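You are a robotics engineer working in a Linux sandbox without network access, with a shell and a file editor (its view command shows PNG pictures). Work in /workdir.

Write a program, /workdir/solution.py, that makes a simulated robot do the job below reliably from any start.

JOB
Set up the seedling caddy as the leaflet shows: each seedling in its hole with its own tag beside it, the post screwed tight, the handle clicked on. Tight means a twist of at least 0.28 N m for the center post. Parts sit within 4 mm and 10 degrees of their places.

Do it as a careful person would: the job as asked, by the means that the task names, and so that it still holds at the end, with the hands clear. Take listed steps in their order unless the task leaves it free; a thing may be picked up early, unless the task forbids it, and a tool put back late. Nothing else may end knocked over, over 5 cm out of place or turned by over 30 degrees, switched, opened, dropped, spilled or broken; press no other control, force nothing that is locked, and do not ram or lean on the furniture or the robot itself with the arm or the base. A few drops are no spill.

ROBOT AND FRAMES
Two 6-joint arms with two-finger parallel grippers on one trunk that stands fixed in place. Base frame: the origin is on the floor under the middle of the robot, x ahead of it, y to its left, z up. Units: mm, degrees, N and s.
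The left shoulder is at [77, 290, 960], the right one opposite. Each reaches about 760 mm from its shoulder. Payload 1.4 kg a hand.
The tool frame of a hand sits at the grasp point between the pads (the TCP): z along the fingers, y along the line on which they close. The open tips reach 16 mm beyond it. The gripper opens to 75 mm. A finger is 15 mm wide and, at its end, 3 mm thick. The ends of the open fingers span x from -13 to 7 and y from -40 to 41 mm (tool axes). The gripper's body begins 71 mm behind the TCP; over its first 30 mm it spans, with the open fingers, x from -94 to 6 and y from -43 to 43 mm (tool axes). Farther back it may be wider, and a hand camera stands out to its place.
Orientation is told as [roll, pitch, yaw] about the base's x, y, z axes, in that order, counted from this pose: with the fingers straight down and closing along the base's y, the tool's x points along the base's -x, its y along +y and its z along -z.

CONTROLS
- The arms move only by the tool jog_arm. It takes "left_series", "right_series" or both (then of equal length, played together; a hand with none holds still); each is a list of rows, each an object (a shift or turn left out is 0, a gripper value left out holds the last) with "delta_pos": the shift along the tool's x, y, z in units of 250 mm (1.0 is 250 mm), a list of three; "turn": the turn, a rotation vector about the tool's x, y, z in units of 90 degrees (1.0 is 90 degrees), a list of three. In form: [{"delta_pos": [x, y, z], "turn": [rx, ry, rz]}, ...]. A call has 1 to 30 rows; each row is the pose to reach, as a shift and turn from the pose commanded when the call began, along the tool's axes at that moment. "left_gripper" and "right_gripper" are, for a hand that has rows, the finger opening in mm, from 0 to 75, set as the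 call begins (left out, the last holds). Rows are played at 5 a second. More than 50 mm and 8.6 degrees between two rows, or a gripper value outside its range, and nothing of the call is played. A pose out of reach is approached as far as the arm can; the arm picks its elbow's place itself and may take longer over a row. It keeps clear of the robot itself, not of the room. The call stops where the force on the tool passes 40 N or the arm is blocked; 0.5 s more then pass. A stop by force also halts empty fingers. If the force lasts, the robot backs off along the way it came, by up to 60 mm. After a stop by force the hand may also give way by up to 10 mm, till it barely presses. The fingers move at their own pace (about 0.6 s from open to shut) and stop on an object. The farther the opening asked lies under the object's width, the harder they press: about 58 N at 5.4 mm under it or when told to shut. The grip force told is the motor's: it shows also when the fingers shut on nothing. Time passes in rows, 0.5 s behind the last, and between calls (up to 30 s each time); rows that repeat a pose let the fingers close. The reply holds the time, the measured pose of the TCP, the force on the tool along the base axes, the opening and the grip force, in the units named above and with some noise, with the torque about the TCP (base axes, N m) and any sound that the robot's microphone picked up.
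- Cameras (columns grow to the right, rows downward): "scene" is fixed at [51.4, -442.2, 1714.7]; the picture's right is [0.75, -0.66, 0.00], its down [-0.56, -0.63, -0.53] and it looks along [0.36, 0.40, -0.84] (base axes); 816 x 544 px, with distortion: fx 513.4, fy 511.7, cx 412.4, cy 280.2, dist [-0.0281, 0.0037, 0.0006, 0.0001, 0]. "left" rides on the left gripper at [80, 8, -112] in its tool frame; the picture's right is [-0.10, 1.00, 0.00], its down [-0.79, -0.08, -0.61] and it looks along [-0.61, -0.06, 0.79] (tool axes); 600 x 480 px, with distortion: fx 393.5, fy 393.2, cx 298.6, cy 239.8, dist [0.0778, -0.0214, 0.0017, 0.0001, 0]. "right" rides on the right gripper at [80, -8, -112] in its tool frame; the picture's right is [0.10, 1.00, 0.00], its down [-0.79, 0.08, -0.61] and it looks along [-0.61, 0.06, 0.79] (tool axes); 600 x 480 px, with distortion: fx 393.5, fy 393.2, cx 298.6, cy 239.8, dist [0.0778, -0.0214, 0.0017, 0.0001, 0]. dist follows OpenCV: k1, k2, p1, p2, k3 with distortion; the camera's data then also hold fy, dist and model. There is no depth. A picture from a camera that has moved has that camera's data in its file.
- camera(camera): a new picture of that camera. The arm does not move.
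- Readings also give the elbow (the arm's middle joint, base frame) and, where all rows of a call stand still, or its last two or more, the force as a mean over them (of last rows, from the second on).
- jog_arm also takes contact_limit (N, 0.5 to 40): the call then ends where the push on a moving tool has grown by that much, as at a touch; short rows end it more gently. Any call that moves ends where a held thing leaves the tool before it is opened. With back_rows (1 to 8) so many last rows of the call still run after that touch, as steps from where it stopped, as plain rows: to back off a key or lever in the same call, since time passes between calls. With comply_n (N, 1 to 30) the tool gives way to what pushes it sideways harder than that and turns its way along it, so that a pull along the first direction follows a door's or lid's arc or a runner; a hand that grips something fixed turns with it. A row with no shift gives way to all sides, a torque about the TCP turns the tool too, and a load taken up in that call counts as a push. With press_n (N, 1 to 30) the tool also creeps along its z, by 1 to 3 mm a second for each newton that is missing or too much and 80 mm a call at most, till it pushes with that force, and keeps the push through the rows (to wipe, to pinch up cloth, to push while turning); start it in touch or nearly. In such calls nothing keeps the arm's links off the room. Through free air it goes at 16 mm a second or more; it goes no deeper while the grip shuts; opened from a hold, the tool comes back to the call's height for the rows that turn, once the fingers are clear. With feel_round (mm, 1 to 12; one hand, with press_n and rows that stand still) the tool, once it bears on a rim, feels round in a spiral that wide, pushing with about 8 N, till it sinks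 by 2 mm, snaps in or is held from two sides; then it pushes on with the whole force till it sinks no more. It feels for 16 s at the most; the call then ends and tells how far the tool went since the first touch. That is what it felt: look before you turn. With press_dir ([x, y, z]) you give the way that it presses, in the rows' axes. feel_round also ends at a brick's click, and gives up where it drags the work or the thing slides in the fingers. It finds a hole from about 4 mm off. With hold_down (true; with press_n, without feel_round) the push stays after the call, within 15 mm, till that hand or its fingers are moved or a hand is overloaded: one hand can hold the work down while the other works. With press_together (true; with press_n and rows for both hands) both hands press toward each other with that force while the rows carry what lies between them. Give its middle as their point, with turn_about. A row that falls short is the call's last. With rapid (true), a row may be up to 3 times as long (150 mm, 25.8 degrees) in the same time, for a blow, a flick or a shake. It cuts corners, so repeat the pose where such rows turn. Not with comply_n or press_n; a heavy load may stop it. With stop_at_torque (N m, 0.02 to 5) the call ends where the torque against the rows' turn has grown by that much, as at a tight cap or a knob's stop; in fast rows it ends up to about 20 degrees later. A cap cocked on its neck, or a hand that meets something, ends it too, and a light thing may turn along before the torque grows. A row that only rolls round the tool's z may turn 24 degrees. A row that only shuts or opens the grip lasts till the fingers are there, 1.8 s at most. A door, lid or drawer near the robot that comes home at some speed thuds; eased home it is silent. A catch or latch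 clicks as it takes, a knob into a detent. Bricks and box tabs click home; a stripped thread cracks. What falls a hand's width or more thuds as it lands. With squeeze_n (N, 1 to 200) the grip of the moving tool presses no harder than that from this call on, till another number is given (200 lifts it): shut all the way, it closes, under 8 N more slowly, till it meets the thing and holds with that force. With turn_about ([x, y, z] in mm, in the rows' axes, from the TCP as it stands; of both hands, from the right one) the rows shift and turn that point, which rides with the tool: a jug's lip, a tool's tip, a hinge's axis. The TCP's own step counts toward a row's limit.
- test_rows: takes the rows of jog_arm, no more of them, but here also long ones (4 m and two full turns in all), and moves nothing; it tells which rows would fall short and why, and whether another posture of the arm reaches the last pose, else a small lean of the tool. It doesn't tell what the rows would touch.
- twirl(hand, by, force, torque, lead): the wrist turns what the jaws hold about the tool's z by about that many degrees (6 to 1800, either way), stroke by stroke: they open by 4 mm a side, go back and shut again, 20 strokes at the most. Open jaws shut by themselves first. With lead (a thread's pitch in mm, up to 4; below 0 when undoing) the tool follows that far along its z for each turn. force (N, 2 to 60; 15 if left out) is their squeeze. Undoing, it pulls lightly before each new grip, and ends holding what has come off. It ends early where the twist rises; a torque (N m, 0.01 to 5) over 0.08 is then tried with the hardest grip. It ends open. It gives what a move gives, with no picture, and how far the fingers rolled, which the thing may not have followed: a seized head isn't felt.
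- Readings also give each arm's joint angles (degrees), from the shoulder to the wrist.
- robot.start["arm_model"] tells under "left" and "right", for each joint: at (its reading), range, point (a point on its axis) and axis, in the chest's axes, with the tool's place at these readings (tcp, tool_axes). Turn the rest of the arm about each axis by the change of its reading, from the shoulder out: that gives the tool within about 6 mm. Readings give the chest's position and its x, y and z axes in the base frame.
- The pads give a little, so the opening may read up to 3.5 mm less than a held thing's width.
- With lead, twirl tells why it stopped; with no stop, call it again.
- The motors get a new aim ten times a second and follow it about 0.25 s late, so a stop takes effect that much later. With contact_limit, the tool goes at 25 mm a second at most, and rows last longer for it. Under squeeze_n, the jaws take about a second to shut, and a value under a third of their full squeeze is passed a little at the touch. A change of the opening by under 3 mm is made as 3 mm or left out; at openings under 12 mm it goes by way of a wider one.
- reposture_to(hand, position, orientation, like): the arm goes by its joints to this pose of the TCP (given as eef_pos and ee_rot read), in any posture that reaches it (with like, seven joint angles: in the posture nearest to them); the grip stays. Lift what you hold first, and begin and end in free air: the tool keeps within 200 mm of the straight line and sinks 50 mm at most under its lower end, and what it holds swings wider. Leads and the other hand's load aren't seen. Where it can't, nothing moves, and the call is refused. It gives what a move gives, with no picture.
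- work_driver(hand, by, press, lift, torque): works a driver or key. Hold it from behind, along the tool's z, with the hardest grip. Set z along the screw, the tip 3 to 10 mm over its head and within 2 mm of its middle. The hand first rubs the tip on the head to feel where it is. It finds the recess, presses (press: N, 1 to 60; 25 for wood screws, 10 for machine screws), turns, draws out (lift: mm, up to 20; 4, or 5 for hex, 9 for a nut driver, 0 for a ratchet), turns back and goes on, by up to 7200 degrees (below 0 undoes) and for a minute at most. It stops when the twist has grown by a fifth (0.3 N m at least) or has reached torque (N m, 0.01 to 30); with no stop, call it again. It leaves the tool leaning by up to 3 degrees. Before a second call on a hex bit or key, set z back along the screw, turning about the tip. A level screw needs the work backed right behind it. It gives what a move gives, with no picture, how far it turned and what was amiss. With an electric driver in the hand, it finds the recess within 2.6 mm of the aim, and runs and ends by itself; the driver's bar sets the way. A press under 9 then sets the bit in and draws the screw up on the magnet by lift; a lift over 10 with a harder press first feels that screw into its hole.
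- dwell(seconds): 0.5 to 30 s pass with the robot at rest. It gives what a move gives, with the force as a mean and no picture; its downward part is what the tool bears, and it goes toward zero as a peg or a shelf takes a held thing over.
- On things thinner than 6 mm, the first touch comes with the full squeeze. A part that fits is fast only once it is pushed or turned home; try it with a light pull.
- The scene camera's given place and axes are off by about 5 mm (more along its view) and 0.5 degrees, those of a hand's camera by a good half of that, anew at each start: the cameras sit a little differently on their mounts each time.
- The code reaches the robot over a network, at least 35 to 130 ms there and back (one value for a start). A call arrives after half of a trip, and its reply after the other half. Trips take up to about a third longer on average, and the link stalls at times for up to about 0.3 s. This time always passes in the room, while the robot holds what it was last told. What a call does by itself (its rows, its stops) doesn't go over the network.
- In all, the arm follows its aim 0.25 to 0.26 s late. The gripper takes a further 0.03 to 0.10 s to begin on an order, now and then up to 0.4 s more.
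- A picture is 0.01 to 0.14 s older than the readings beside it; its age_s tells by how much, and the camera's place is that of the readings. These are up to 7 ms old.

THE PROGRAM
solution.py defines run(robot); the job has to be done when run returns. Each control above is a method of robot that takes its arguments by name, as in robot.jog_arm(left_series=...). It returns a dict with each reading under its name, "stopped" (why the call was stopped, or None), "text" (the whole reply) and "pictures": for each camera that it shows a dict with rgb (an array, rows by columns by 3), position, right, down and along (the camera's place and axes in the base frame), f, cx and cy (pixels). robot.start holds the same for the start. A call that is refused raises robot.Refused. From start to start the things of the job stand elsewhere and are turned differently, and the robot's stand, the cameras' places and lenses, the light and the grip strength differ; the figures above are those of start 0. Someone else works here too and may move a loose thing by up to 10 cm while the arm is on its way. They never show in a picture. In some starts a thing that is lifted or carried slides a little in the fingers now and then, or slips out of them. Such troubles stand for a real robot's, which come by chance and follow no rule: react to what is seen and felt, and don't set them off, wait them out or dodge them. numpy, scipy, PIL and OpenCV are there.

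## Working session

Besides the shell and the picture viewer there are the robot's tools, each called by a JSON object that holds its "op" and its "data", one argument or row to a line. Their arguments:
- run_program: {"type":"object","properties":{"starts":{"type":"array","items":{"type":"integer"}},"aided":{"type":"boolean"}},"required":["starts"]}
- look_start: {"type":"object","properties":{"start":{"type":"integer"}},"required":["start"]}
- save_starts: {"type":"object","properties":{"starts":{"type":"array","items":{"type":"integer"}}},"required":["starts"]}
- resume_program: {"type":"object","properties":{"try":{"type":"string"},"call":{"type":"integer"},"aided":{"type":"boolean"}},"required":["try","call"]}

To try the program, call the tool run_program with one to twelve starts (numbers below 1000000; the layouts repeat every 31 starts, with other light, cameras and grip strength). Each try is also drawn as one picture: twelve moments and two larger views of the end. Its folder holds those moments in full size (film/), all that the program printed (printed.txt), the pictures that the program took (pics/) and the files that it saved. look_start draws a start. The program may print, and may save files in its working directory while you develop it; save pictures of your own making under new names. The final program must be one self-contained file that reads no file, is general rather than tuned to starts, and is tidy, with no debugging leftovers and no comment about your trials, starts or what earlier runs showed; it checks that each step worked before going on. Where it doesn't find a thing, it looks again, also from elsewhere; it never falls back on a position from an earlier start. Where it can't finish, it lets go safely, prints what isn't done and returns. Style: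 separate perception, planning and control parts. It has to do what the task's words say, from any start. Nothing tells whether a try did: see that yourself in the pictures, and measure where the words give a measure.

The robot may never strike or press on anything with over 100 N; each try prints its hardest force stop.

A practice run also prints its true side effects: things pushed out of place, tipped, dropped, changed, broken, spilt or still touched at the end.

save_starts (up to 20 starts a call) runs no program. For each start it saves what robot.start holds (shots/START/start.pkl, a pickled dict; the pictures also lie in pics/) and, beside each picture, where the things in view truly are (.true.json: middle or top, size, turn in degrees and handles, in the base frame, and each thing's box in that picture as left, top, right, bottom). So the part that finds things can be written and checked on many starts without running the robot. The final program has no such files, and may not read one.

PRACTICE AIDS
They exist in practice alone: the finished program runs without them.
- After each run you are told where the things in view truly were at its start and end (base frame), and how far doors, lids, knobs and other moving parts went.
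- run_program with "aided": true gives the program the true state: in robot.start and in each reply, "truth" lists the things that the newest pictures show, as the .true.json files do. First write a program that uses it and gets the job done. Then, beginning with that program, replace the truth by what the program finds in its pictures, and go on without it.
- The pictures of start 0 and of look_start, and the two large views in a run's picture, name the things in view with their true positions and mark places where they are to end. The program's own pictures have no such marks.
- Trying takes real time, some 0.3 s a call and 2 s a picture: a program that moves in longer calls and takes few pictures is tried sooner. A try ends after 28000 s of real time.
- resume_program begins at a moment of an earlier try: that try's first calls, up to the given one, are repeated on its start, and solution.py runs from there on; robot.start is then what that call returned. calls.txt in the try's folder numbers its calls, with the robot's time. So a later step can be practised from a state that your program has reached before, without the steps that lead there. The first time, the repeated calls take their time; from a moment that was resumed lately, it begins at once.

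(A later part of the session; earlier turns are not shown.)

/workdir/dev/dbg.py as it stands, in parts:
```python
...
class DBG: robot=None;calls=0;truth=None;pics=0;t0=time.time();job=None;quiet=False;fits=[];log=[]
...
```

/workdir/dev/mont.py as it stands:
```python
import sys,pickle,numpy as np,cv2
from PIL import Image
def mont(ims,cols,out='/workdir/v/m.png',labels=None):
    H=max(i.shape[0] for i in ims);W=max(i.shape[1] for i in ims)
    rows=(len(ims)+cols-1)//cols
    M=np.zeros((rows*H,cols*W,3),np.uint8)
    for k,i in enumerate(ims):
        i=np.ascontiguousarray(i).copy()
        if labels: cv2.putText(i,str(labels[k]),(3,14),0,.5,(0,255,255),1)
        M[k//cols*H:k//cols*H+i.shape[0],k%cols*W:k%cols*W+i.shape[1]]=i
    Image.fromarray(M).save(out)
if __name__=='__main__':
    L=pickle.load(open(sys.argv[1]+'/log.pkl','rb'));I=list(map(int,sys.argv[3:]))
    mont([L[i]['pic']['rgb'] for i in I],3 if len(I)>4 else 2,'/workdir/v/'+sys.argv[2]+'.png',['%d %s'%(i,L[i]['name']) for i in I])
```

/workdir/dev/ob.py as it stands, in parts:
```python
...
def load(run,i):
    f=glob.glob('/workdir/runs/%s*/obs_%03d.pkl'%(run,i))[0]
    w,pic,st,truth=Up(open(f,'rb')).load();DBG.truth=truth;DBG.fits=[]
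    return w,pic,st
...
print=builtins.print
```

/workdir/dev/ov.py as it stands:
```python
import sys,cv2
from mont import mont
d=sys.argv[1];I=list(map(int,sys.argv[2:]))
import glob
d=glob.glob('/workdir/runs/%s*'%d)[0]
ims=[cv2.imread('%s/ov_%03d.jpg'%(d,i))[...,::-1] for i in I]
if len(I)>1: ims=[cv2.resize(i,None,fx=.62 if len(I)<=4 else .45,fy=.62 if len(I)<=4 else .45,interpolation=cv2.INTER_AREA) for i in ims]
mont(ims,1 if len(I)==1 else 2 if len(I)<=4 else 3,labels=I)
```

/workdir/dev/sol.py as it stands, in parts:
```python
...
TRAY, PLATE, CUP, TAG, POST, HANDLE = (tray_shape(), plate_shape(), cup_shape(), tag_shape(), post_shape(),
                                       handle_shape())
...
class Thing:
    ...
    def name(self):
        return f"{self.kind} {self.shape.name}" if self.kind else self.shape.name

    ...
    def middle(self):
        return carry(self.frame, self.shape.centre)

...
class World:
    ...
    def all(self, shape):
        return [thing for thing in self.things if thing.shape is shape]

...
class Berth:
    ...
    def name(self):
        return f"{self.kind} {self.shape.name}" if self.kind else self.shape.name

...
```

```bash
cd /workdir/dev && cat > t70.py <<'E'
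from ob import *
run=sys.argv[1]
for i in range(int(sys.argv[2]),int(sys.argv[3])+1):
    w,pic,st=load(run,i)
    T=[x for x in (DBG.truth or []) if 'tag' in x['name']]
    tr=' '.join('%s(%d,%d):%d'%(x['name'][:2],x['centre'][0],x['centre'][1],x['tilt']) for x in sorted(T,key=lambda x:(x['centre'][0]//60,x['centre'][1])))
    est=' '.join('%s:%.0f'%(t.name[:2],t.tilt) for t in sorted(w.all(TAG),key=lambda t:(t.middle[0]//60,t.middle[1])))
    print(i,'LR'[st.side<0],tr,'| before:',est)
E
python3 t70.py 048_start231 112 155
```

```text
112 L mu(379,101):0 ko(380,182):0 co(380,262):0 ko(549,100):0 co(550,180):0 mu(550,260):0 | before: mu:1 ko:0 co:2 ko:0 co:1 mu:0
113 L mu(379,101):0 ko(380,182):0 co(380,262):0 ko(549,100):0 co(550,180):0 mu(550,260):0 | before: mu:0 ko:0 co:1 ko:0 co:1 mu:0
114 L mu(379,101):0 ko(380,182):0 co(380,262):0 ko(549,100):0 co(550,180):0 mu(550,260):0 | before: mu:0 ko:0 co:1 ko:0 co:1 mu:0
115 L mu(379,101):0 ko(380,182):0 co(380,262):0 ko(549,100):0 co(550,180):0 mu(550,260):0 | before: mu:0 ko:0 co:1 ko:0 co:1 mu:0
116 R mu(379,101):0 ko(380,182):0 co(380,262):0 ko(549,100):0 co(550,180):0 mu(550,260):0 | before: mu:0 ko:0 co:3 ko:0 co:1 mu:1
117 R mu(379,101):0 ko(379,182):1 co(380,262):0 ko(549,100):0 co(549,180):0 mu(550,260):0 | before: mu:0 ko:0 co:3 ko:0 co:1 mu:1
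118 L mu(379,101):0 ko(379,182):0 co(380,262):0 ko(549,101):0 co(549,180):0 mu(550,261):0 | before: mu:1 ko:0 co:3 ko:0 co:1 mu:1
119 L mu(379,101):0 ko(379,182):0 co(380,262):0 ko(549,101):0 co(549,180):0 mu(550,261):0 | before: mu:1 ko:0 co:3 ko:0 co:1 mu:1
120 L mu(379,101):0 ko(379,182):0 co(380,262):0 ko(549,101):0 co(549,180):0 mu(550,261):0 | before: mu:1 ko:0 co:3 ko:0 co:0 mu:1
121 L mu(379,101):0 ko(379,182):0 co(380,262):0 ko(549,101):0 co(549,180):0 mu(550,261):0 | before: mu:1 ko:0 co:3 ko:0 co:1 mu:1
122 L mu(379,101):0 ko(379,182):0 co(380,262):0 ko(549,101):0 co(549,180):0 mu(550,261):0 | before: mu:1 ko:0 co:3 ko:0 co:1 mu:1
123 L mu(379,102):0 ko(379,182):0 co(380,262):0 ko(549,101):0 co(549,181):0 mu(550,261):0 | before: mu:1 ko:0 co:3 ko:0 co:1 mu:1
124 L mu(379,102):0 ko(379,183):0 co(380,263):0 ko(549,101):0 co(549,181):0 mu(550,261):0 | before: mu:1 ko:0 co:3 ko:0 co:1 mu:0
125 L mu(378,102):0 ko(379,183):0 co(380,263):0 ko(549,101):0 co(549,181):0 mu(550,261):0 | before: mu:1 ko:0 co:3 ko:0 co:1 mu:1
126 L mu(378,102):0 ko(379,183):0 co(380,263):0 ko(549,101):0 co(549,181):0 mu(550,261):0 | before: mu:1 ko:0 co:3 ko:0 co:0 mu:1
127 L mu(378,102):0 ko(379,183):0 co(380,263):0 ko(549,102):0 co(549,181):0 mu(550,262):0 | before: mu:1 ko:0 co:3 ko:1 co:1 mu:1
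128 L mu(378,103):0 ko(379,183):0 co(380,263):0 ko(548,102):0 co(549,181):0 mu(550,262):0 | before: mu:1 ko:0 co:3 ko:1 co:1 mu:0
129 L mu(378,103):0 ko(379,183):0 co(380,263):0 ko(549,102):0 co(549,182):0 mu(550,262):0 | before: mu:1 ko:0 co:3 ko:1 co:1 mu:1
130 L mu(379,100):1 ko(377,178):7 co(374,257):9 ko(550,104):0 co(548,183):1 mu(544,264):6 | before: mu:1 ko:0 co:3 ko:1 co:1 mu:1
131 L mu(379,100):1 ko(377,178):7 co(374,257):9 ko(550,104):0 co(548,183):1 mu(544,264):6 | before: mu:1 ko:0 co:3 mu:2 ko:0 co:1
132 L mu(379,100):1 ko(377,178):7 co(374,257):9 ko(550,104):0 co(548,183):1 mu(544,264):6 | before: mu:1 ko:0 co:3 mu:2 ko:0 co:1
133 L mu(379,100):1 ko(377,178):7 co(374,257):9 ko(550,104):0 co(548,183):1 mu(544,264):6 | before: mu:1 ko:0 co:3 mu:2 ko:0 co:1
134 R mu(379,100):1 ko(377,178):7 co(374,257):9 ko(550,104):0 co(548,183):1 mu(544,264):6 | before: mu:1 ko:0 co:3 mu:2 ko:0 co:1
135 R mu(382,98):6 ko(380,175):10 co(378,255):10 ko(557,103):6 co(553,183):3 mu(548,263):6 | before: mu:1 ko:0 co:3 mu:2 ko:0 co:1
136 L mu(381,99):6 ko(379,174):16 co(377,254):16 ko(556,104):6 co(550,184):3 mu(547,264):6 | before: mu:1 ko:0 co:3 mu:2 ko:0 co:1
137 R mu(381,99):6 ko(379,174):16 co(377,254):16 ko(556,104):6 co(550,184):3 mu(547,264):6 | before: mu:1 ko:0 co:3 mu:2 ko:0 co:1
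138 L mu(381,99):6 ko(379,174):16 co(377,254):16 ko(556,104):6 co(550,184):3 mu(547,264):6 | before: mu:1 ko:0 co:3 mu:2 ko:0 co:1
139 L mu(381,99):6 ko(379,174):16 co(377,254):16 ko(556,104):6 co(550,184):3 mu(547,264):6 | before: mu:1 ko:0 co:3 ko:2 co:1 mu:4
140 L mu(381,99):6 ko(379,174):16 co(377,254):16 ko(556,104):6 co(550,184):3 mu(547,264):6 | before: mu:1 ko:0 co:3 ko:2 co:1 mu:5
141 L mu(381,99):6 ko(379,174):16 co(377,254):16 ko(556,104):6 co(550,184):3 mu(547,264):6 | before: mu:11 ko:4 co:3 ko:2 co:1 mu:5
142 L mu(381,99):6 ko(379,174):16 co(377,254):16 ko(556,104):6 co(550,184):3 mu(547,264):6 | before: mu:11 ko:4 co:3 ko:3 co:2 mu:5
143 L mu(381,99):6 ko(379,174):16 co(377,254):16 ko(556,104):6 co(550,184):3 mu(547,264):6 | before: mu:11 ko:4 co:3 ko:4 co:2 mu:5
144 L mu(381,99):6 ko(379,174):16 co(377,254):16 ko(556,104):6 co(550,184):3 mu(547,264):6 | before: mu:8 ko:15 co:14 ko:4 co:2 mu:5
145 L mu(381,99):6 ko(379,174):16 co(377,254):16 ko(556,104):6 co(550,184):3 mu(547,264):6 | before: mu:6 ko:16 co:16 ko:4 co:2 mu:5
146 L mu(381,99):6 ko(378,175):17 co(377,254):16 ko(556,104):6 co(550,184):3 mu(547,264):6 | before: mu:6 ko:16 co:16 ko:4 co:2 mu:5
147 L mu(381,99):6 ko(383,179):0 co(377,254):16 ko(556,104):6 co(550,184):3 mu(547,264):6 | before: mu:6 ko:16 co:15 ko:4 co:2 mu:5
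148 R mu(381,99):6 ko(380,180):0 co(377,254):16 ko(556,104):6 co(550,184):3 mu(547,264):6 | before: mu:11 ko:0 co:16 ko:4 co:2 mu:5
149 R mu(381,99):6 ko(385,179):1 co(377,254):17 ko(556,104):6 co(550,184):3 mu(547,264):6 | before: mu:6 ko:1 co:16 ko:4 co:2 mu:5
150 R mu(381,99):6 ko(380,179):2 co(377,254):17 ko(556,104):6 co(550,184):3 mu(547,264):6 | before: mu:5 ko:0 co:15 ko:5 co:2 mu:5
151 R mu(382,99):6 ko(380,181):1 co(377,254):17 ko(556,104):6 co(550,184):3 mu(547,264):6 | before: mu:5 ko:0 co:15 ko:6 co:3 mu:5
152 R mu(382,99):6 ko(382,180):1 co(377,254):16 ko(556,104):6 co(550,184):3 mu(547,264):6 | before: mu:5 ko:0 co:14 ko:6 co:3 mu:5
153 R mu(382,99):6 ko(382,180):1 co(377,254):16 ko(556,104):6 co(550,184):3 mu(547,264):6 | before: mu:7 ko:1 co:14 ko:6 co:3 mu:5
154 L mu(382,99):6 ko(382,179):0 co(377,254):16 ko(556,104):6 co(550,184):3 mu(547,264):6 | before: mu:6 ko:0 co:14 ko:7 co:3 mu:5
155 R mu(382,99):6 ko(382,179):0 co(377,254):16 ko(556,104):6 co(550,184):3 mu(547,264):6 | before: mu:7 ko:0 co:17 ko:7 co:3 mu:5
```

```bash
cd /workdir/dev && cat src/40_perception.py | sed -n 1,260p
```

```text
# ---------------------------------------------------------------------------------------------------
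# Perception: colours give a thing's rough pose, its edges the exact one
# ---------------------------------------------------------------------------------------------------

RAIL_ROW = 368
EDGE_NOISE, COMMON_NOISE = 0.9, 0.7
EDGE_ON = 0.25  # a thin thing that shows less of its face cannot be measured
THINNING = 0.5  # pixels by which blur eats into a dark, vivid thing


def step_up(values, edge, width=0.08):
    return np.clip(0.5 + (values - edge) / (2 * width), 0, 1)


def colour_share(colour, rgb):
    """How much (0 to 1) pixels look like a colour, whatever the light."""
    if colour == "tag":
        return np.maximum.reduce([colour_share(name, rgb) for name in TAG.kind_colours])
    if colour == "leaf":
        return np.maximum.reduce([colour_share(name, rgb) for name in CUP.kind_colours])
    if colour == "vivid":
        return np.maximum.reduce([colour_share(name, rgb) for name in ("tag", "leaf", "red")])
    red, green, blue = np.moveaxis(np.log(np.maximum(rgb, 0) + 6), -1, 0)
    over_red, over_green = green - red, blue - green
    if colour == "green":
        return step_up(over_red, 0.11, 0.06) * step_up(-over_green, 0.05)
    if colour == "sage":
        return step_up(over_red, 0.11, 0.06) * step_up(-over_green, 0.05) * step_up(over_green, -0.72)
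    if colour == "lime":
        return step_up(over_red, -0.02, 0.04) * step_up(-over_green, 0.72)
    if colour == "yellow":
        return step_up(over_red, -0.55) * step_up(-over_red, 0.02, 0.04) * step_up(-over_green, 0.95, 0.15)
    if colour == "blue":
        hue = step_up(over_red + over_green, -0.05, 0.3) * step_up(over_green, -0.25) * step_up(over_red, -0.15)
        return hue * step_up(-red, -5.1)
    if colour == "purple":
        return step_up(-over_red, 0.27) * step_up(over_green, -0.08)
    return step_up(-over_red, 0.72) * step_up(-over_green, -0.1)


def is_edge_of(colour, inner, outer):
    """Whether the colours just inside and just outside suit an edge of a face of this colour."""
    if colour == "pale":
        return (inner[..., 2] > 1.07 * outer[..., 2] + 2) & (colour_share("vivid", inner) < 0.5)
    if colour == "shaded":
        return length(inner - outer) > 0.08 * length(inner) + 3
    if colour == "finger":
        return (outer.sum(-1) > 1.3 * inner.sum(-1)) & (inner.max(-1) < 125)
    if colour == "rim":
        return (inner[..., 1] > 1.07 * outer[..., 1]) & (colour_share("green", inner) > 0.5)
    if colour == "dusky":
        return is_edge_of("green", inner, outer) | is_edge_of("finger", inner, outer)
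    if colour == "steel":
        return is_edge_of("green", outer, inner)
    if colour == "green":
        inside, outside = ((side[..., 1] + 6) / (np.maximum(side[..., 0], 0) + 6) for side in (inner, outer))
        return (inside > 1.02) & (inside > 1.12 * outside) & (outside < 1.15)
    if colour == "red":
        inside, outside = ((side[..., 0] + 6) / (np.maximum(side[..., 1], 0) + 6) for side in (inner, outer))
        return (inside > 1.45) & (inside > 1.25 * outside) & (outside < 1.7)
    inside = colour_share(colour, inner)
    return (inside > 0.45) & (colour_share(colour, outer) < inside - 0.4)


class View:
    """A hand camera's picture without its distortion, and the pose from which it was taken."""

    def __init__(self, picture):
        self.lens = np.array([[picture["f"], 0, picture["cx"]], [0, picture["fy"], picture["cy"]], [0, 0, 1]])
        self.size = np.array(picture["rgb"].shape[1::-1])
        columns, rows = cv2.initUndistortRectifyMap(self.lens, np.array(picture["dist"], float), None, self.lens,
                                                    tuple(self.size), cv2.CV_32FC1)
        flat = cv2.remap(picture["rgb"].astype(np.float32), columns, rows, cv2.INTER_LANCZOS4,
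                         borderMode=cv2.BORDER_REPLICATE)
        self.rgb = cv2.GaussianBlur(flat, (0, 0), 0.7)
        self.free = (columns > 2) & (columns < self.size[0] - 3) & (rows > 2) & (rows < RAIL_ROW)
        self.free[[0, 1, -1]] = self.free[:, [0, 1, -2, -1]] = False
        self.frame = np.eye(4)
        self.shares = {}

    @property
    def eye(self):
        return self.frame[:3, 3]

    def rays(self, points):
        return (points - self.eye) @ (self.frame[:3, :3] @ self.lens.T)

    def pixels(self, points):
        rays = self.rays(points)
        return np.where(rays[..., 2:] > 10, rays[..., :2] / np.maximum(rays[..., 2:], 10), -1e4)

    def pick(self, image, pixels):
        cells = np.clip(pixels + 0.5, 0, self.size - 1).astype(np.int32)
        return image[cells[..., 1], cells[..., 0]]

    def shows(self, points):
        return self.pick(self.free, self.pixels(points))

    def covered(self, point_sets, margin=0):
        """The pixels within the outlines of convex sets of points."""
        mask = np.zeros(self.free.shape, np.uint8)
        for points in point_sets:
            pixels = self.pixels(points[self.rays(points)[:, 2] > 10])
            if len(pixels) > 2:
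                cv2.fillConvexPoly(mask, cv2.convexHull(np.round(pixels * 8).astype(np.int32)), 1, shift=3)
        return cv2.dilate(mask, np.ones((2 * margin + 1,) * 2)) > 0

    def hide_fingers(self, tool, opening):
        self.free &= ~self.covered([carry(tool, corners) for solid in FINGER
                                    for corners in on_both_fingers(solid.corners, opening)], 3)

    def contrast(self):
        """The log of each pixel's blue against that of its surroundings."""
        blue, free = np.log(np.maximum(self.rgb[..., 2], 0) + 10), self.free.astype(np.float32)
        around = cv2.blur(cv2.blur(blue * free, (51, 51)), (51, 51))
        return blue - around / np.maximum(cv2.blur(cv2.blur(free, (51, 51)), (51, 51)), 1e-3)

    def share(self, colour):
        if colour not in self.shares:
            if colour == "any":
                share = np.ones(self.free.shape)
            elif colour == "pale":
                share = step_up(self.contrast(), 0.02, 0.12) * (1 - self.share("vivid"))
            elif colour == "soil":
                share = step_up(-cv2.medianBlur(self.contrast(), 5), 0.2, 0.12)
                share = np.where(self.share("vivid") > 0.5, 0.4, share)
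            else:
                share = colour_share(colour, self.rgb)
            self.shares[colour] = share.astype(np.float32)
        return self.shares[colour]


def blocked(eye, points, placed, beyond=False):
    """Which points lie behind one of the placed solids; with beyond, also those in front of one."""
    hit = np.zeros(len(points), bool)
    ways, distances = unit(points - eye), length(points - eye)
    for solid, frame in placed:
        near = np.flatnonzero(~hit & (length(np.cross(ways, carry(frame, solid.centre) - eye)) < solid.radius))
        if not near.size:
            continue
        heights = solid.planes[:, :3] @ carry(inverse(frame), eye) + solid.planes[:, 3] + (-0.6 if beyond else 0.3)
        rates = ways[near] @ frame[:3, :3] @ solid.planes[:, :3].T
        crossings = -heights / np.where(np.abs(rates) < 1e-9, 1e-9, rates)
        enters = np.where(rates < 0, crossings, 0).max(1)
        leaves = np.where(rates >= 0, crossings, np.inf).min(1)
        hit[near] = (enters < leaves) & (beyond | (enters < distances[near] - 1))
    return hit


def perpendicular(vectors):
    return unit(np.stack([vectors[..., 1], -vectors[..., 0]], -1))


def outline_of(view, corners, spacing):
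    """Points on the outline of a convex solid, and the outline's normals in the picture."""
    pixels = view.pixels(corners)
    if pixels.min() < -3000:
        return np.zeros((0, 3)), np.zeros((0, 2))
    order = cv2.convexHull(pixels.astype(np.float32), returnPoints=False)[:, 0]
    following = np.roll(order, -1)
    steps = pixels[following] - pixels[order]
    marks = np.concatenate([[0], np.cumsum(length(steps))])
    along = np.arange(spacing / 2, marks[-1], spacing)
    index = np.searchsorted(marks, along) - 1
    shares = ((along - marks[index]) / length(steps[index]))[:, None]
    return corners[order[index]] * (1 - shares) + corners[following[index]] * shares, perpendicular(steps[index])


def creases_of(view, creases, frame, own):
    """Points on the edges of a thing's level faces that it does not hide itself, and their normals."""
    points, ways, up = carry(frame, creases[:, :3]), creases[:, 3:6] @ frame[:3, :3].T, frame[:3, 2]
    toward, pixels = unit(view.eye - points), view.pixels(points)
    normals = perpendicular(view.pixels(points + 0.1 * np.cross(up, ways)) - pixels)
    normals *= np.sign(np.sum(normals * (view.pixels(points + 0.1 * ways) - pixels), 1))[:, None]
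    facing = (creases[:, 6] == 0) | (np.sum(toward * ways, 1) * creases[:, 6] > 0.03) & (up[2] > 0.6)
    counts = facing & (toward @ up > 0.2) & ~blocked(view.eye, points + 0.3 * up, own)
    return points[counts], normals[counts]


def edges_of(view, shape, frame, placed):
    """The edges of a thing that should be in sight: points, their normals in the picture, and their colours."""
    own = [(solid, frame) for solid in shape.solids if not solid.soft]
    to_eye = view.eye - carry(frame, shape.centre)
    in_hand = length(to_eye) < 175
    parts = []
    for colour, creases in shape.creases.items():
        faint = (creases[:, 6] != 0) & in_hand & (shape is CUP)
        parts.append((*creases_of(view, creases[~faint], frame, own), colour))
    from_above = angle_between(to_eye, Z) < 60 and not in_hand
    slim = shape.thin and abs(frame[:3, 0] @ unit(to_eye)) < 0.6
    for solid in shape.solids:
        shaded = solid.colour == "pale" and frame[2, 2] > 0.6
        if solid.colour and not solid.soft and not (shaded and from_above):
            points, normals = outline_of(view, carry(frame, solid.corners), 2.5 if slim else 4.0)
            alike = [pair for pair in own + placed if pair[0] is not solid and solid.blends_with(pair[0])]
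            free = ~blocked(view.eye, points, alike, beyond=True)
            colour = "shaded" if shaded else "dusky" if in_hand and shape is POST else solid.colour
            parts.append((points[free], normals[free], colour))
    points, normals = (np.vstack([part[column] for part in parts]) for column in (0, 1))
    colours = np.repeat([part[2] for part in parts], [len(part[0]) for part in parts])
    pixels = view.pixels(points)
    seen = view.pick(view.free, pixels + normals) & view.pick(view.free, pixels - 2 * normals)
    seen &= (colours != "pale") | (view.pick(view.share("vivid"), pixels - 2 * normals) < 0.5)
    if shape.thin:
        seen &= abs(frame[:3, 0] @ unit(to_eye)) > EDGE_ON
    seen[seen] = ~blocked(view.eye, points[seen], placed)
    return points[seen], normals[seen], colours[seen]


def finger_edges(view, tool, opening):
    counts = (14, 10, 1, 4, 16)
    runs = [np.linspace(start, end, count + 2)[1:-1] for start, end, count in zip(FINGER_EDGE, FINGER_EDGE[1:], counts)]
    ahead = np.vstack(runs) + 0.01 * np.repeat(np.diff(FINGER_EDGE, axis=0), counts, 0)
    points, ahead = (carry(tool, on_both_fingers(row, opening).reshape(-1, 3)) for row in (np.vstack(runs), ahead))
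    normals = perpendicular(view.pixels(ahead) - view.pixels(points)) * np.repeat([-1, 1], sum(counts))[:, None]
    seen = view.shows(points)
    return points[seen], normals[seen], np.full(seen.sum(), "finger")


def nearest_edges(view, pixels, normals, reach, colours):
    """How far along each normal a suitable edge lies, and whether there is one."""
    offsets = np.arange(-np.ceil(reach.max()) - 2.5, np.ceil(reach.max()) + 2.6, 0.5)
    lines = pixels[:, None] + offsets[:, None] * normals[:, None]
    profiles = sum(cv2.remap(view.rgb, (lines + aside * perpendicular(normals)[:, None]).astype(np.float32), None,
                             cv2.INTER_LINEAR, borderMode=cv2.BORDER_REPLICATE) for aside in (-1.2, 0, 1.2)) / 3
    inner, outer, offsets = profiles[:, 3:-5], profiles[:, 5:-3], offsets[5:-5]
    # The cross product of two colours is blind to shadows.
    by_brightness = np.isin(colours, ("pale", "shaded", "rim", "finger"))[:, None]
    slopes = np.where(by_brightness, length(inner - outer), length(np.cross(inner, outer)) / 25)
    before, here, after = slopes[:, :-2], slopes[:, 1:-1], slopes[:, 2:]
    suitable = (here >= before) & (here > after) & (here > 2.5) & (np.abs(offsets) <= reach[:, None])
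    suitable &= view.pick(view.free, lines[:, 5:-5])
    for colour in set(colours):
        peaks = suitable & (colours == colour)[:, None]
        suitable[peaks] = is_edge_of(colour, profiles[:, 1:-9][peaks], profiles[:, 9:-1][peaks])
    merits = suitable * np.sqrt(here) * np.exp(-0.5 * (offsets / (0.8 * reach[:, None] + 0.01)) ** 2)
    best = (np.arange(len(pixels)), merits.argmax(1))
    between = 0.25 * (before - after)[best] / np.minimum((before - 2 * here + after)[best], -1e-6)
    return offsets[best[1]] + np.clip(between, -0.25, 0.25), suitable[best]


@dataclass
class Fit:
    """A pose from edges, what the picture alone tells of it, and how many edge points were in sight and agreed."""
    frame: np.ndarray
    spread: np.ndarray
    information: np.ndarray
    pull: np.ndarray
    seen: int
    agreed: int

    @property
    def quality(self):
        return self.agreed / max(self.seen, 1)

    @property
    def merit(self):
        return self.agreed * self.quality
```

```bash
cd /workdir/runs && for d in $(ls -d 03[0-9]_* 04[0-9]_*); do [ -f $d/log.txt ] && { t=$(tail -8 $d/log.txt | grep " tag " | sed 's/.*true.*yaw.* tilt \([0-9]*\) .*/\1/' | tr '\n' ' '); [ -n "$t" ] && echo "$d: $t"; }; done 2>/dev/null | cut -c1-80; cat ../dev/src/10_basics.py | sed -n 20,100p
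```

```text
032_start69: 0 0 0 0 
033_start100: 0 0 0 
033_start103: 0 0 0 
033_start105: 0 0 0 0 0 
033_start107: 0 0 0 0 0 
033_start109: 0 0 0 0 0 
033_start111: 0 0 0 0 0 
033_start114: 0 0 0 
033_start117: 0 0 0 
033_start123: 0 0 0 0 0 
033_start94: 0 0 0 0 0 
033_start95: 0 0 0 0 
033_start99:     mustard tag UNSEEN [-102.03 -275.15    0.05] yaw 179.7 tilt 5.0
034_start100: 6 6 6 6 
034_start103: 0 0 0 0 
034_start105: 6 0 6 6 6 6 
034_start107: 0 0 6 0 0 6 
034_start109: 6 0 0 6 16 
034_start111: 0 47 0 0 0 0 
034_start114: 0 0 0 0 
034_start117: 0 0 
034_start123: 0 0 0 0 0 0 
034_start94: 0 0 6 0 0 0 
034_start95: 6 6 0 0 
034_start99: 0 0 0 0 
037_start124: 6 6 0 0 6 0 
037_start127: 6 0 0 0 0 0 
037_start129: 0 0 0 0 0 
037_start130: 0 0 0 0 
037_start132: 0 0 0 0 90 
037_start137: 6 6 0 6 6 0 
037_start140: 0 0 0 0 0 
037_start142: 0 0 0 0 6 0 
037_start146: 0 6 6 6 0 0 
037_start148: 0 0 0 0 0 
037_start150: 0 0 0 0 0 0 
037_start154: 0 0 0 0 0 0 
039_start156: 0 0 0 0 0 0 
039_start157: 0 6 0 
039_start159: 0 6 6 0 6 6 
039_start162: 6 6 6 6 6 
039_start164: 0 0 0 0 0 0 
039_start165: 6 0 0 0 
039_start167: 6 6 6 6 6 6 
039_start169: 0 0 0 0 0 0 
039_start172: 0 0 0 6 0 0 
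039_start176: 0 0 0 0 0 
039_start179: 6 6 6 6 6 6 
039_start183: 6 0 0 0 0 
041_start193: 6 6 6 6 6 
041_start215: 0 6 0 0 
048_start217: 0 0 0 0 0 0 
048_start219: 6 6 6 6 
048_start220: 0 0 0 6 0 0 
048_start222: 6 0 0 0 0 6 
048_start224: 6 6 6 6 6 
048_start226: 0 0 0 0 0 
048_start229: 6 6 6 6 6 6 
048_start231: 0 6 6 6 3 16 
048_start241: 6 6 6 6 6 
048_start242: 0 0 0 0 0 
048_start244: 6 0 0 0 6 
048_start246: 0 0 0 0 0 
def rot(axis, degrees):
    """Rotation matrix about a unit axis; an array of angles gives a stack of matrices."""
    return turn(np.multiply.outer(degrees, axis))


def turn(vector):
    """Rotation matrix (or stack) for a rotation vector in degrees."""
    vector = np.asarray(vector, float)
    flat = Rotation.from_rotvec(vector.reshape(-1, 3), degrees=True).as_matrix()
    return flat.reshape(vector.shape[:-1] + (3, 3))


def turn_of(matrix):
    """Rotation vector in degrees of a rotation matrix or pose."""
    flat = Rotation.from_matrix(matrix[..., :3, :3].reshape(-1, 3, 3)).as_rotvec(degrees=True)
    return flat.reshape(matrix.shape[:-2] + (3,))


def pose(place=(0, 0, 0), axes=np.eye(3)):
    place, axes = np.asarray(place, float), np.asarray(axes, float)
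    out = np.zeros(np.broadcast_shapes(place.shape[:-1], axes.shape[:-2]) + (4, 4))
    out[..., :3, :3], out[..., :3, 3], out[..., 3, 3] = axes, place, 1
    return out


def inverse(frame):
    back = np.swapaxes(frame[..., :3, :3], -1, -2)
    return pose(-(back @ frame[..., :3, 3:])[..., 0], back)


def carry(frame, points):
    """Points (n x 3, or one) given in a frame, told in the frame's parent."""
    points = np.asarray(points, float)
    if points.ndim == 1:
        return frame[..., :3, :3] @ points + frame[..., :3, 3]
    return points @ np.swapaxes(frame[..., :3, :3], -1, -2) + frame[..., None, :3, 3]


def shifted(frame, shift):
    return pose(shift) @ frame


def nudged(frame, change):
    """The frame shifted by change[:3] and turned about its own origin by change[3:], in parent axes."""
    change = np.asarray(change, float)
    return pose(frame[..., :3, 3] + change[..., :3], turn(change[..., 3:]) @ frame[..., :3, :3])


def change_between(start, end):
    """The inverse of nudged."""
    turned = end[..., :3, :3] @ np.swapaxes(start[..., :3, :3], -1, -2)
    return np.concatenate([end[..., :3, 3] - start[..., :3, 3], turn_of(turned)], -1)


def length(vectors):
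    return np.linalg.norm(vectors, axis=-1)


def unit(vectors):
    return vectors / np.maximum(length(vectors), 1e-12)[..., None]


def angle_between(first, second):
    return np.degrees(np.arccos(np.clip(np.sum(unit(first) * unit(second), -1), -1, 1)))


def heading(vector):
    return np.degrees(np.arctan2(vector[..., 1], vector[..., 0]))


def wrapped(degrees, period=360):
    return (degrees + period / 2) % period - period / 2


def spread_of(shift, angle):
    """Covariance of a pose change from deviations in mm and degrees, one or three of each."""
    return np.diag(np.concatenate([np.broadcast_to(shift, 3), np.broadcast_to(angle, 3)]) ** 2.0)


class Trouble(Exception):
    """A step could not be done."""
```

```bash
cd /workdir/dev && sed -n 260,369p src/40_perception.py; sed -n 100,150p src/20_shapes.py; cat mock.py | head -80
```

```text
        return self.agreed * self.quality

    @property
    def holds(self):
        return self.agreed >= 16 and self.quality > 0.6 or self.agreed >= 10 and self.quality > 0.85


def fit_edges(view, edges, expected, spread, start, widest):
    """Moves a pose, within its expected spread, till the edges that `edges` gives for it meet those of the picture."""
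    frame, stiffness = expected if start is None else start, np.linalg.inv(spread)
    fit = Fit(expected, spread, np.zeros((6, 6)), np.zeros(6), 0, 0)
    for limit in [*np.geomspace(widest, 2, int(2.5 * np.log(widest))), 2]:
        points, normals, colours = edges(frame)
        if len(points) < 8:
            break
        pixels, arms = view.pixels(points), points - frame[:3, 3]
        slopes = np.column_stack([np.sum((view.pixels(points + 0.1 * way) - pixels) * normals, 1) * 10
                                  for way in (X, Y, Z)])
        slopes = np.hstack([slopes, np.radians(np.cross(arms, slopes))])
        reach = np.clip(3 * np.sqrt(np.einsum("ni,ij,nj->n", slopes, spread, slopes)), 2, limit)
        reach[colours == "rim"] *= limit < 7
        offsets, found = nearest_edges(view, pixels, normals, reach, colours)
        offsets += THINNING * np.isin(colours, ("tag", "red"))
        drift, move, gaps = change_between(expected, frame), np.zeros(6), offsets
        for scale in (limit / 2, limit / 3, max(limit / 5, 0.6)):
            weights = found / (1 + (gaps / scale) ** 2) / max(EDGE_NOISE, scale / 2) ** 2
            # All edges may lie a little too far in or out together, which must not be taken for nearness.
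            shares = weights / (weights.sum() + COMMON_NOISE ** -2)
            weighted = (slopes - shares @ slopes) * weights[:, None]
            information, pull = weighted.T @ slopes, weighted.T @ offsets
            move = np.linalg.solve(information + stiffness, pull - stiffness @ drift)
            gaps = offsets - slopes @ move
            gaps -= np.clip(shares @ gaps, -COMMON_NOISE, COMMON_NOISE)
        frame = nudged(frame, move)
        fit = Fit(frame, np.linalg.inv(information + stiffness), information, pull - information @ move, len(points),
                  int(np.sum(found & (np.abs(gaps) < 1.2))))
    return fit


def fit_shape(view, shape, placed, expected, spread, start=None, squash=np.eye(4)):
    return fit_edges(view, lambda frame: edges_of(view, shape, frame @ squash, placed), expected, spread, start,
                     {TRAY: 50, PLATE: 24}.get(shape, 12))


class Matcher:
    """Scores many poses of a shape by the colours at the places where its patches would show."""

    def __init__(self, view, explained=()):
        self.view, self.maps = view, {}
        self.open = view.free & ~view.covered(explained, 2)

    def votes(self, colour, points):
        if colour not in self.maps:
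            self.maps[colour] = cv2.blur((2 * self.view.share(colour) - 1) * self.open, (3, 3))
        return self.view.pick(self.maps[colour], self.view.pixels(points))

    def score(self, patches, frames):
        """From -1 to 1; what is out of sight counts nothing."""
        total, weight = 0.0, 0.0
        for patch in patches:
            points = carry(frames, patch.spots[:, :3])
            normals = patch.spots[:, 3:] @ np.swapaxes(frames[:, :3, :3], 1, 2)
            facing = np.sum(normals * unit(self.view.eye - frames[:, None, :3, 3]), -1)
            areas = np.maximum(facing, 0) + ~patch.spots[:, 3:].any(1)
            parts = [(patch.sign, points, areas)]
            if patch.rimmed:
                margin = 0.018 * length(self.view.eye - frames[:, None, :3, 3])[..., None]
                parts.append((-1, points + margin * normals, np.maximum(0.35 - np.abs(facing), 0)))
            for sign, places, shares in parts:
                mean = np.sum(self.votes(patch.colour, places) * shares, 1) / np.maximum(shares.sum(1), 0.5)
                total, weight = total + sign * patch.weight * mean, weight + patch.weight
        return total / weight

    def climb(self, patches, frame, spread, rounds=6):
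        """The best pose near a first guess, and its score."""
        random, root = np.random.default_rng(1), np.linalg.cholesky(spread)
        for scale in np.geomspace(1, 0.15, rounds):
            changes = np.vstack([np.zeros(6), scale * random.normal(size=(90, 6)) @ root.T])
            scores = self.score(patches, nudged(frame, changes))
            frame = nudged(frame, changes[np.argsort(-scores)[:5]].mean(0))
        return frame, self.score(patches, frame[None])[0]

    def search(self, shape, rest, places, count):
        """The best poses of a shape that rests on one of the places, well apart from each other."""
        round_from_above = rest.tilt == 0 and shape.period == 0
        yaws = np.zeros(1) if round_from_above else np.arange(0, 360 if rest.tilt else shape.period, 12.0)
        poses = shape.resting(rest.tilt, yaws)
        keys = carry(poses, np.array(rest.key, float))
        places = places[self.votes(rest.key_colour, places + keys[0, 2] * Z) > 0.2]
        if not len(places):
            return []
        poses[:, :2, 3] -= keys[:, :2]
        frames = (pose(places)[:, None] @ poses).reshape(-1, 4, 4)
        sparse = [replace(patch, spots=patch.spots[::max(1, len(patch.spots) // 60)]) for patch in rest.patches]
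        scores = np.concatenate([self.score(sparse, frames[i:i + 2000]) for i in range(0, len(frames), 2000)])
        found, middles = [], carry(frames, shape.centre)
        while len(found) < count and scores.max() > 0.12:
            best = scores.argmax()
            found.append(self.climb(rest.patches, frames[best], spread_of((4, 4, 2), (2, 2, 7))))
            same_way = frames[:, :3, 2] @ frames[best, :3, 2] > 0
            scores[same_way & (length(middles - middles[best]) < 0.7 * shape.radius)] = -1
        return found


def kind_votes(view, shape, frame, placed):
    """How much of each kind's colour shows on a tag or a plant."""
    points = carry(frame, shape.kind_spots)
    points = points[view.shows(points) & ~blocked(view.eye, points, placed)]
    votes = np.array([view.pick(view.share(colour), view.pixels(points)).sum() for colour in shape.kind_colours])
    return votes / len(shape.kind_spots)


def level(points):
    return np.hstack([points, np.tile(Z, (len(points), 1))])


def painted(solids, spacing):
    return Patch(solids[0].colour, np.vstack([solid.surface(spacing) for solid in solids]), rimmed=True)


@dataclass
class Rest:
    """A way to lie on a level support, how the thing looks then, a point by which a search begins, and the leeway."""
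    tilt: float
    patches: list
    key: tuple
    key_colour: str
    spread: np.ndarray
    steady: bool = True


def hand_axes(azimuth, tilt, roll=0.0):
    """Fingers down, then leaned so that they point toward the azimuth with the camera low."""
    return rot(Z, azimuth) @ rot(Y, -np.asarray(tilt, float)) @ rot(X, roll) @ FINGERS_DOWN


def grips(axes, centre, depth):
    """Tool poses whose fingertips reach so far past a point between the pads."""
    return pose(centre - axes[..., 2] * (FINGERTIP - depth), axes).reshape(-1, 4, 4)


def grid(*ranges):
    return [values.ravel() for values in np.meshgrid(*ranges, indexing="ij")]


@dataclass(eq=False)
class Shape:
    """What a kind of thing looks like, and how it is handled.

    Period: the turn about its z after which it looks the same, 0 if it is round.
    Width, gap, squeeze: its width between the pads, the room on each side of the open fingers, and the grip's force.
    Leeway: how far off it still finds its hole. Astray: how far off, along x and y, it sinks beside the hole.
    Needs_spotter: its own hand's camera cannot tell where its foot is. Snug: it must be wiggled to go on.
    Roll: how far it may roll between the pads. Lean: how far it may seem to lean in its place.
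    Proof: by how much a fit of its own hand's camera must be better to show that it has slid in the fingers.
    Kind_colours: its colour for each of KINDS, which shows at the kind_spots.
    """
    name: str
    solids: list
    rests: list = field(default_factory=list)
    creases: dict = field(default_factory=dict)
"""Control-flow smoke test: ideal arms, truth in place of pictures.  mock.py LAYOUT..."""
import sys,pickle,time,builtins
exec(open('/workdir/dev/sol.py').read())
src=open('/workdir/dev/t6.py').read().replace('from vis import *','');exec(src)
def tell(*a): pass
def off(*a): return 0
LOG=[]
def print(*a):
    if not str(a[0]).startswith(' '): LOG.append(' '.join(map(str,a)))
class Fake:
    class Refused(Exception): pass
    def __init__(s):
        s.T={'left':pose((300,134,967),FINGERS_DOWN),'right':pose((258,-472,1027),FINGERS_DOWN)};s.o={'left':75.,'right':75.};s.n=0;s.tw=0;s.job=None;s.heard=None;s.start=s.reply()
    def reply(s):
        r={'stopped':None,'text':'','heard':s.heard};s.heard=None
        for h,T in s.T.items():
            r[h+'_eef_pos']=list(T[:3,3]);r[h+'_ee_rot']=list(Rotation.from_matrix(T[:3,:3]@FINGERS_DOWN).as_euler('xyz',degrees=True))
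            r[h+'_grip_width']=s.o[h];r[h+'_torque']=[0,0,0.6*(s.tw>2)];r[h+'_contact_force']=[0,0,0];r[h+'_joint angles']=[0]*7
        return r
    def reposture_to(s,**k): return s.reply()
    def jog_arm(s,**k):
        s.n+=1
        for h in s.T:
            if h+'_series' in k:
                rows=k[h+'_series'];assert 1<=len(rows)<=30
                P=np.array([np.eye(4)]+[pose(np.array(r['delta_pos'])*250,turn(np.array(r['turn'])*90)) for r in rows]);c=change_between(P[:-1],P[1:])
                assert length(c[:,:3]).max()<50 and length(c[:,3:]).max()<8.6
                s.T[h]=s.T[h]@P[-1];s.tw+='stop_at_torque' in k
                if h+'_gripper' in k:
                    s.o[h]=k[h+'_gripper']
                    if s.o[h]==0:
                        tool=s.job.arm.tool;t=min(s.job.world.things[1:],key=lambda t:length(carry(t.frame,t.shape.grasps[:,:3,3])-tool[:3,3]).min());s.o[h]=t.shape.width-1
                        if k['squeeze_n']==20: s.heard='snap'
        return s.reply()
def look(s):
    w=s.world;w.pictures+=1
    if not w.things:
        t=truth_world(K);w.things=t.things
        for x in w.things[:2]+[t.one(PLATE)]: w.put(x,x.frame,np.eye(6))
    for t in w.things:
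        t.last_seen=w.pictures;t.doubted=False
        if t.held: t.frame=w.calibration.tool(w.bystander or s.arm.stance)@t.in_tool
        elif t.shape is POST and s.arm.robot.tw>2 and not t.frame[2,3]<799: t.frame=w.caddy@POST_BERTH.poses[0]
        elif t.shape is HANDLE and s.clicked: t.frame=w.caddy@HANDLE_BERTH.poses[0]
    return w.calibration.camera(s.arm.stance)[:3,3]
Worker.look=look
_cs=Worker.call_spotter
def cs(s):
    _cs(s)
    if s.spotter_out:
        d=s.world.calibration.camera(s.arms[-s.arm.side].stance)[:3,3]-s.held.frame[:3,3];LOG.append('(%d,%d,%d)'%(length(d),heading(d),90-angle_between(d,Z)))
    else: LOG.append('(no spotter)')
Worker.call_spotter=cs
_eff=Arm.effort
Arm.effort=lambda s,*a:0*_eff(s,*a)
Arm.FRICTION=Arm.FRICTION*0.05;Arm.DITHER=Arm.DITHER*0.01
if __name__=='__main__':
  for K in map(int,sys.argv[1:]):
    t0=time.time();r=Fake();r.job=Job(r);LOG.clear();r.job.work();builtins.print(K,r.n,'%.0fs'%(time.time()-t0),' '.join(LOG)[:420],flush=True)
```

```bash
cd /workdir/dev && python3 ov.py 048_start231 140 141 142 143
```

```text
(no output)
```

View /workdir/v/m.png

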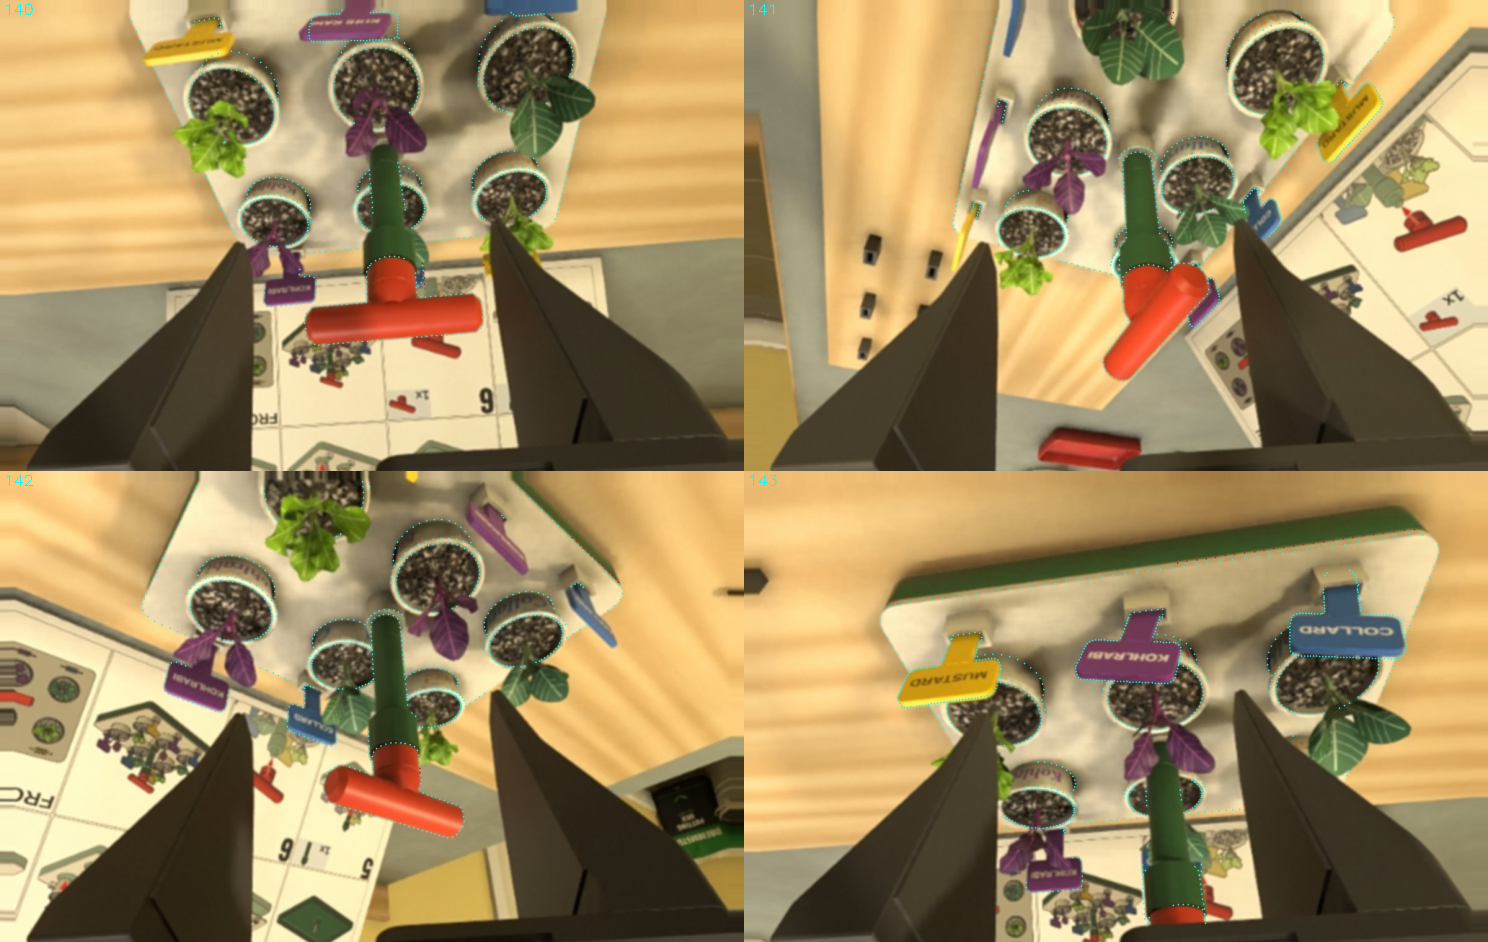

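```bash
cd /workdir/dev && for s in 219 231; do grep -B8 -A3 "SHORT" ../runs/048_start$s/log.txt | cut -c1-200 | head -30; echo; done; grep -B14 -A6 "no clear way" ../runs/048_start241/log.txt | cut -c1-190; grep -B7 -A3 "does not go down" ../runs/048_start241/log.txt | cut -c1-190
```

```text
 pic 113 c445 L 0.2s 16 SePlSeSeSeSeTaTaTaTaTaTaSePo | pl:40/42 po:38/43 
    width 26.4 54.9 [-1.6   2.36 -0.37 -1.04 -0.18 -1.13]
   held post seen [-123.03  173.65   43.83] yaw -115.3 tilt 86.2 true [-136.  223.   47.] yaw -84.0 tilt 87 err [0.05 1.93 0.31]
 pic 114 c447 L 0.5s 16 SePlSeSeSeSeTaTaTaTaTaTaSePo | pl:99/122 po:40/43 
 pic 115 c450 R 0.6s 16 SePlSeSeSeSeTaTaTaTaTaTaSePo | pl:174/206 po:38/41 ta:38/55 
 pic 116 c455 R 0.4s 16 SePlSeSeSeSeTaTaTaTaTaTaSePo | pl:174/201 po:42/42 
     peck [0. 0.] [0.33 0.15] 1.2 [-0.5, 0.2, 3.5]
   spotted post seen [-39.36   1.39  58.43] yaw -135.3 tilt 0.8 true [-40.   1. 111.] yaw -133.0 tilt 1 err [ 0.3  -0.29  0.43]
   ! SHORT 456 ['left hand out of reach, approached as far as the arm can: row 2 (row 2: the arm would meet the other arm; short by 4.0 mm and 0.0 degrees)']
Trouble: the left arm stopped: it cannot get there
 pic 117 c464 L 0.3s 16 SePlSeSeSeSeTaTaTaTaTaTaSePo | pl:88/101 po:38/41 
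 pic 118 c467 R 0.5s 16 SePlSeSeSeSeTaTaTaTaTaTaSePo | pl:186/219 po:35/40 

    width 25.9 60.3 [-1.2   0.    0.56  0.    0.    0.  ]
   held post UNSEEN [-45.9  274.85  44.47] yaw -15.9 tilt 85.4 true [-92. 301.  48.] yaw -109.0 tilt 86 err [ 0.05 -0.25  0.71]
 pic 115 c450 L 1.1s 16 PlPoSeSeSeSeSeSeTaTaTaTaTaTa | pl:119/133 po:27/37 po:29/35 
 pic 116 c453 R 0.4s 16 PlPoHaSeSeSeSeSeSeTaTaTaTaTaTa | pl:174/219 po:35/41 
 pic 117 c458 R 0.5s 16 PlPoHaSeSeSeSeSeSeTaTaTaTaTaTa | pl:170/218 po:33/40 
     peck [0. 0.] [-0.03 -0.12] 6.1 [-0.3, 3.0, 1.2]
   spotted post seen [-0.15  0.52 53.35] yaw -121.2 tilt 0.6 true [  0.   0. 106.] yaw -144.0 tilt 0 err [ 0.05 -0.03  0.35]
     down [ 0.29 -0.59 -0.26] [1.1, -2.9, 1.9]
   ! SHORT 463 ['left hand out of reach, approached as far as the arm can: row 9 (row 9: the arm would meet the other arm; short by 6.0 mm and 0.0 degrees)']
Trouble: the left arm stopped: it cannot get there
 pic 118 c473 L 0.3s 16 PlPoSeSeSeSeSeSeTaTaTaTaTaTa | pl:103/108 
 pic 119 c476 L 0.4s 16 PlPoSeSeSeSeSeSeTaTaTaTaTaTa | pl:119/128 

 pic 22 c63 L 0.3s 16 PlSeSeSe | pl:287/299 se:20/32 se:20/32 
PLAN t=125 plate L cost 0.5 tilt 25>25 az -40>-40 [-69.83   1.12  30.  ] 
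   before plate seen [-0.2  -0.79 29.99] yaw 0.4 tilt 0.0 true [ 0.  0. 33.] yaw -90.0 tilt 0 err [-0.2  -0.79  0.49]
 pic 23 c78 L 0.3s 16 PlSeSeSeSe | pl:291/299 
   dragged [-69.84   0.84   0.  ]
    plate seen [-66.93   0.55  29.92] yaw 0.2 tilt 0.0 true [-67.   1.  33.] yaw -90.0 tilt 0 err [ 0.06 -0.45  0.42]
MARK s3 call 78
STEP 3 set a mustard seedling t=159 real 163
 pic 24 c82 R 0.2s 16 SeSeSe |  
PLAN t=171 mustard seedling R cost 4.9 tilt 49>50 az 9>45 [43. 80.  4.] 
   before mustard seedling seen [ 103.14 -302.5    -1.13] yaw -6.3 tilt 1.0 true [ 103. -302.   45.] yaw -101.0 tilt 0 err [ 0.88 -0.49 -2.14]
 pic 25 c88 R 0.3s 16 SeSe | se:93/96 
    width 43.5 4.3 [-2.12 -1.23  1.15  1.59 -2.93 -1.01]
   held mustard seedling seen [ 103.39 -305.57   28.02] yaw -6.6 tilt 2.2 true [ 101. -304.   74.] yaw -102.0 tilt 2 err [ 1.29 -0.26 -2.01]
Trouble: the hand has no clear way
 pic 26 c95 R 0.1s 16 PlSe | pl:134/163 se:90/96 
     peck [0. 0.] [-0.93 -2.04] 9.1 [-1.0, -1.4, -0.1]
     down [2.85 0.93 0.6 ] [1.8, 2.9, 1.5]
 pic 27 c106 R 0.2s 16 PlSe | pl:153/177 
   after mustard seedling seen [-109.97   79.86    4.11] yaw -0.3 tilt 0.7 true [-109.   79.   49.] yaw -95.0 tilt 0 err [-0.43  1.04 -0.89]
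 pic 28 c111 L 0.2s 16 PlSe | pl:238/243 
   before kohlrabi seedling seen [ 102.37 -459.29    5.41] yaw 95.4 tilt 78.3 true [  98. -499.   14.] yaw 179.0 tilt 80 err [ 1.17 -3.25  0.34]
 pic 37 c157 R 0.6s 16 Se | se:73/108 se:73/106 
    width 43.8 3.6 [ 3.29 -0.71  1.48 -0.28  3.19 -0.88]
   held kohlrabi seedling seen [ 101.4  -456.1    33.08] yaw 94.0 tilt 80.8 true [  96. -497.   40.] yaw 180.0 tilt 81 err [ 4.21 -2.52  0.15]
 pic 38 c159 R 0.6s 16 Se | se:47/107 se:77/106 
 pic 39 c161 R 0.6s 16 Se | se:77/106 se:77/106 
 pic 40 c164 R 0.6s 16 Se | se:67/93 se:78/105 
Trouble: the kohlrabi seedling does not go down into its place
 pic 41 c168 R 0.6s 16 Se | se:77/106 se:77/105 
 pic 42 c171 R 1.6s 16 Se | se:72/93 se:71/93 
Trouble: the kohlrabi seedling does not go down into its place
 pic 43 c175 R 0.6s 16 Se | se:67/106 se:76/106 
 pic 44 c178 R 0.6s 16 Se | se:61/89 se:72/93 
     down [-2.58  2.27 -5.76] [2.3, 0.7, 0.5]
```

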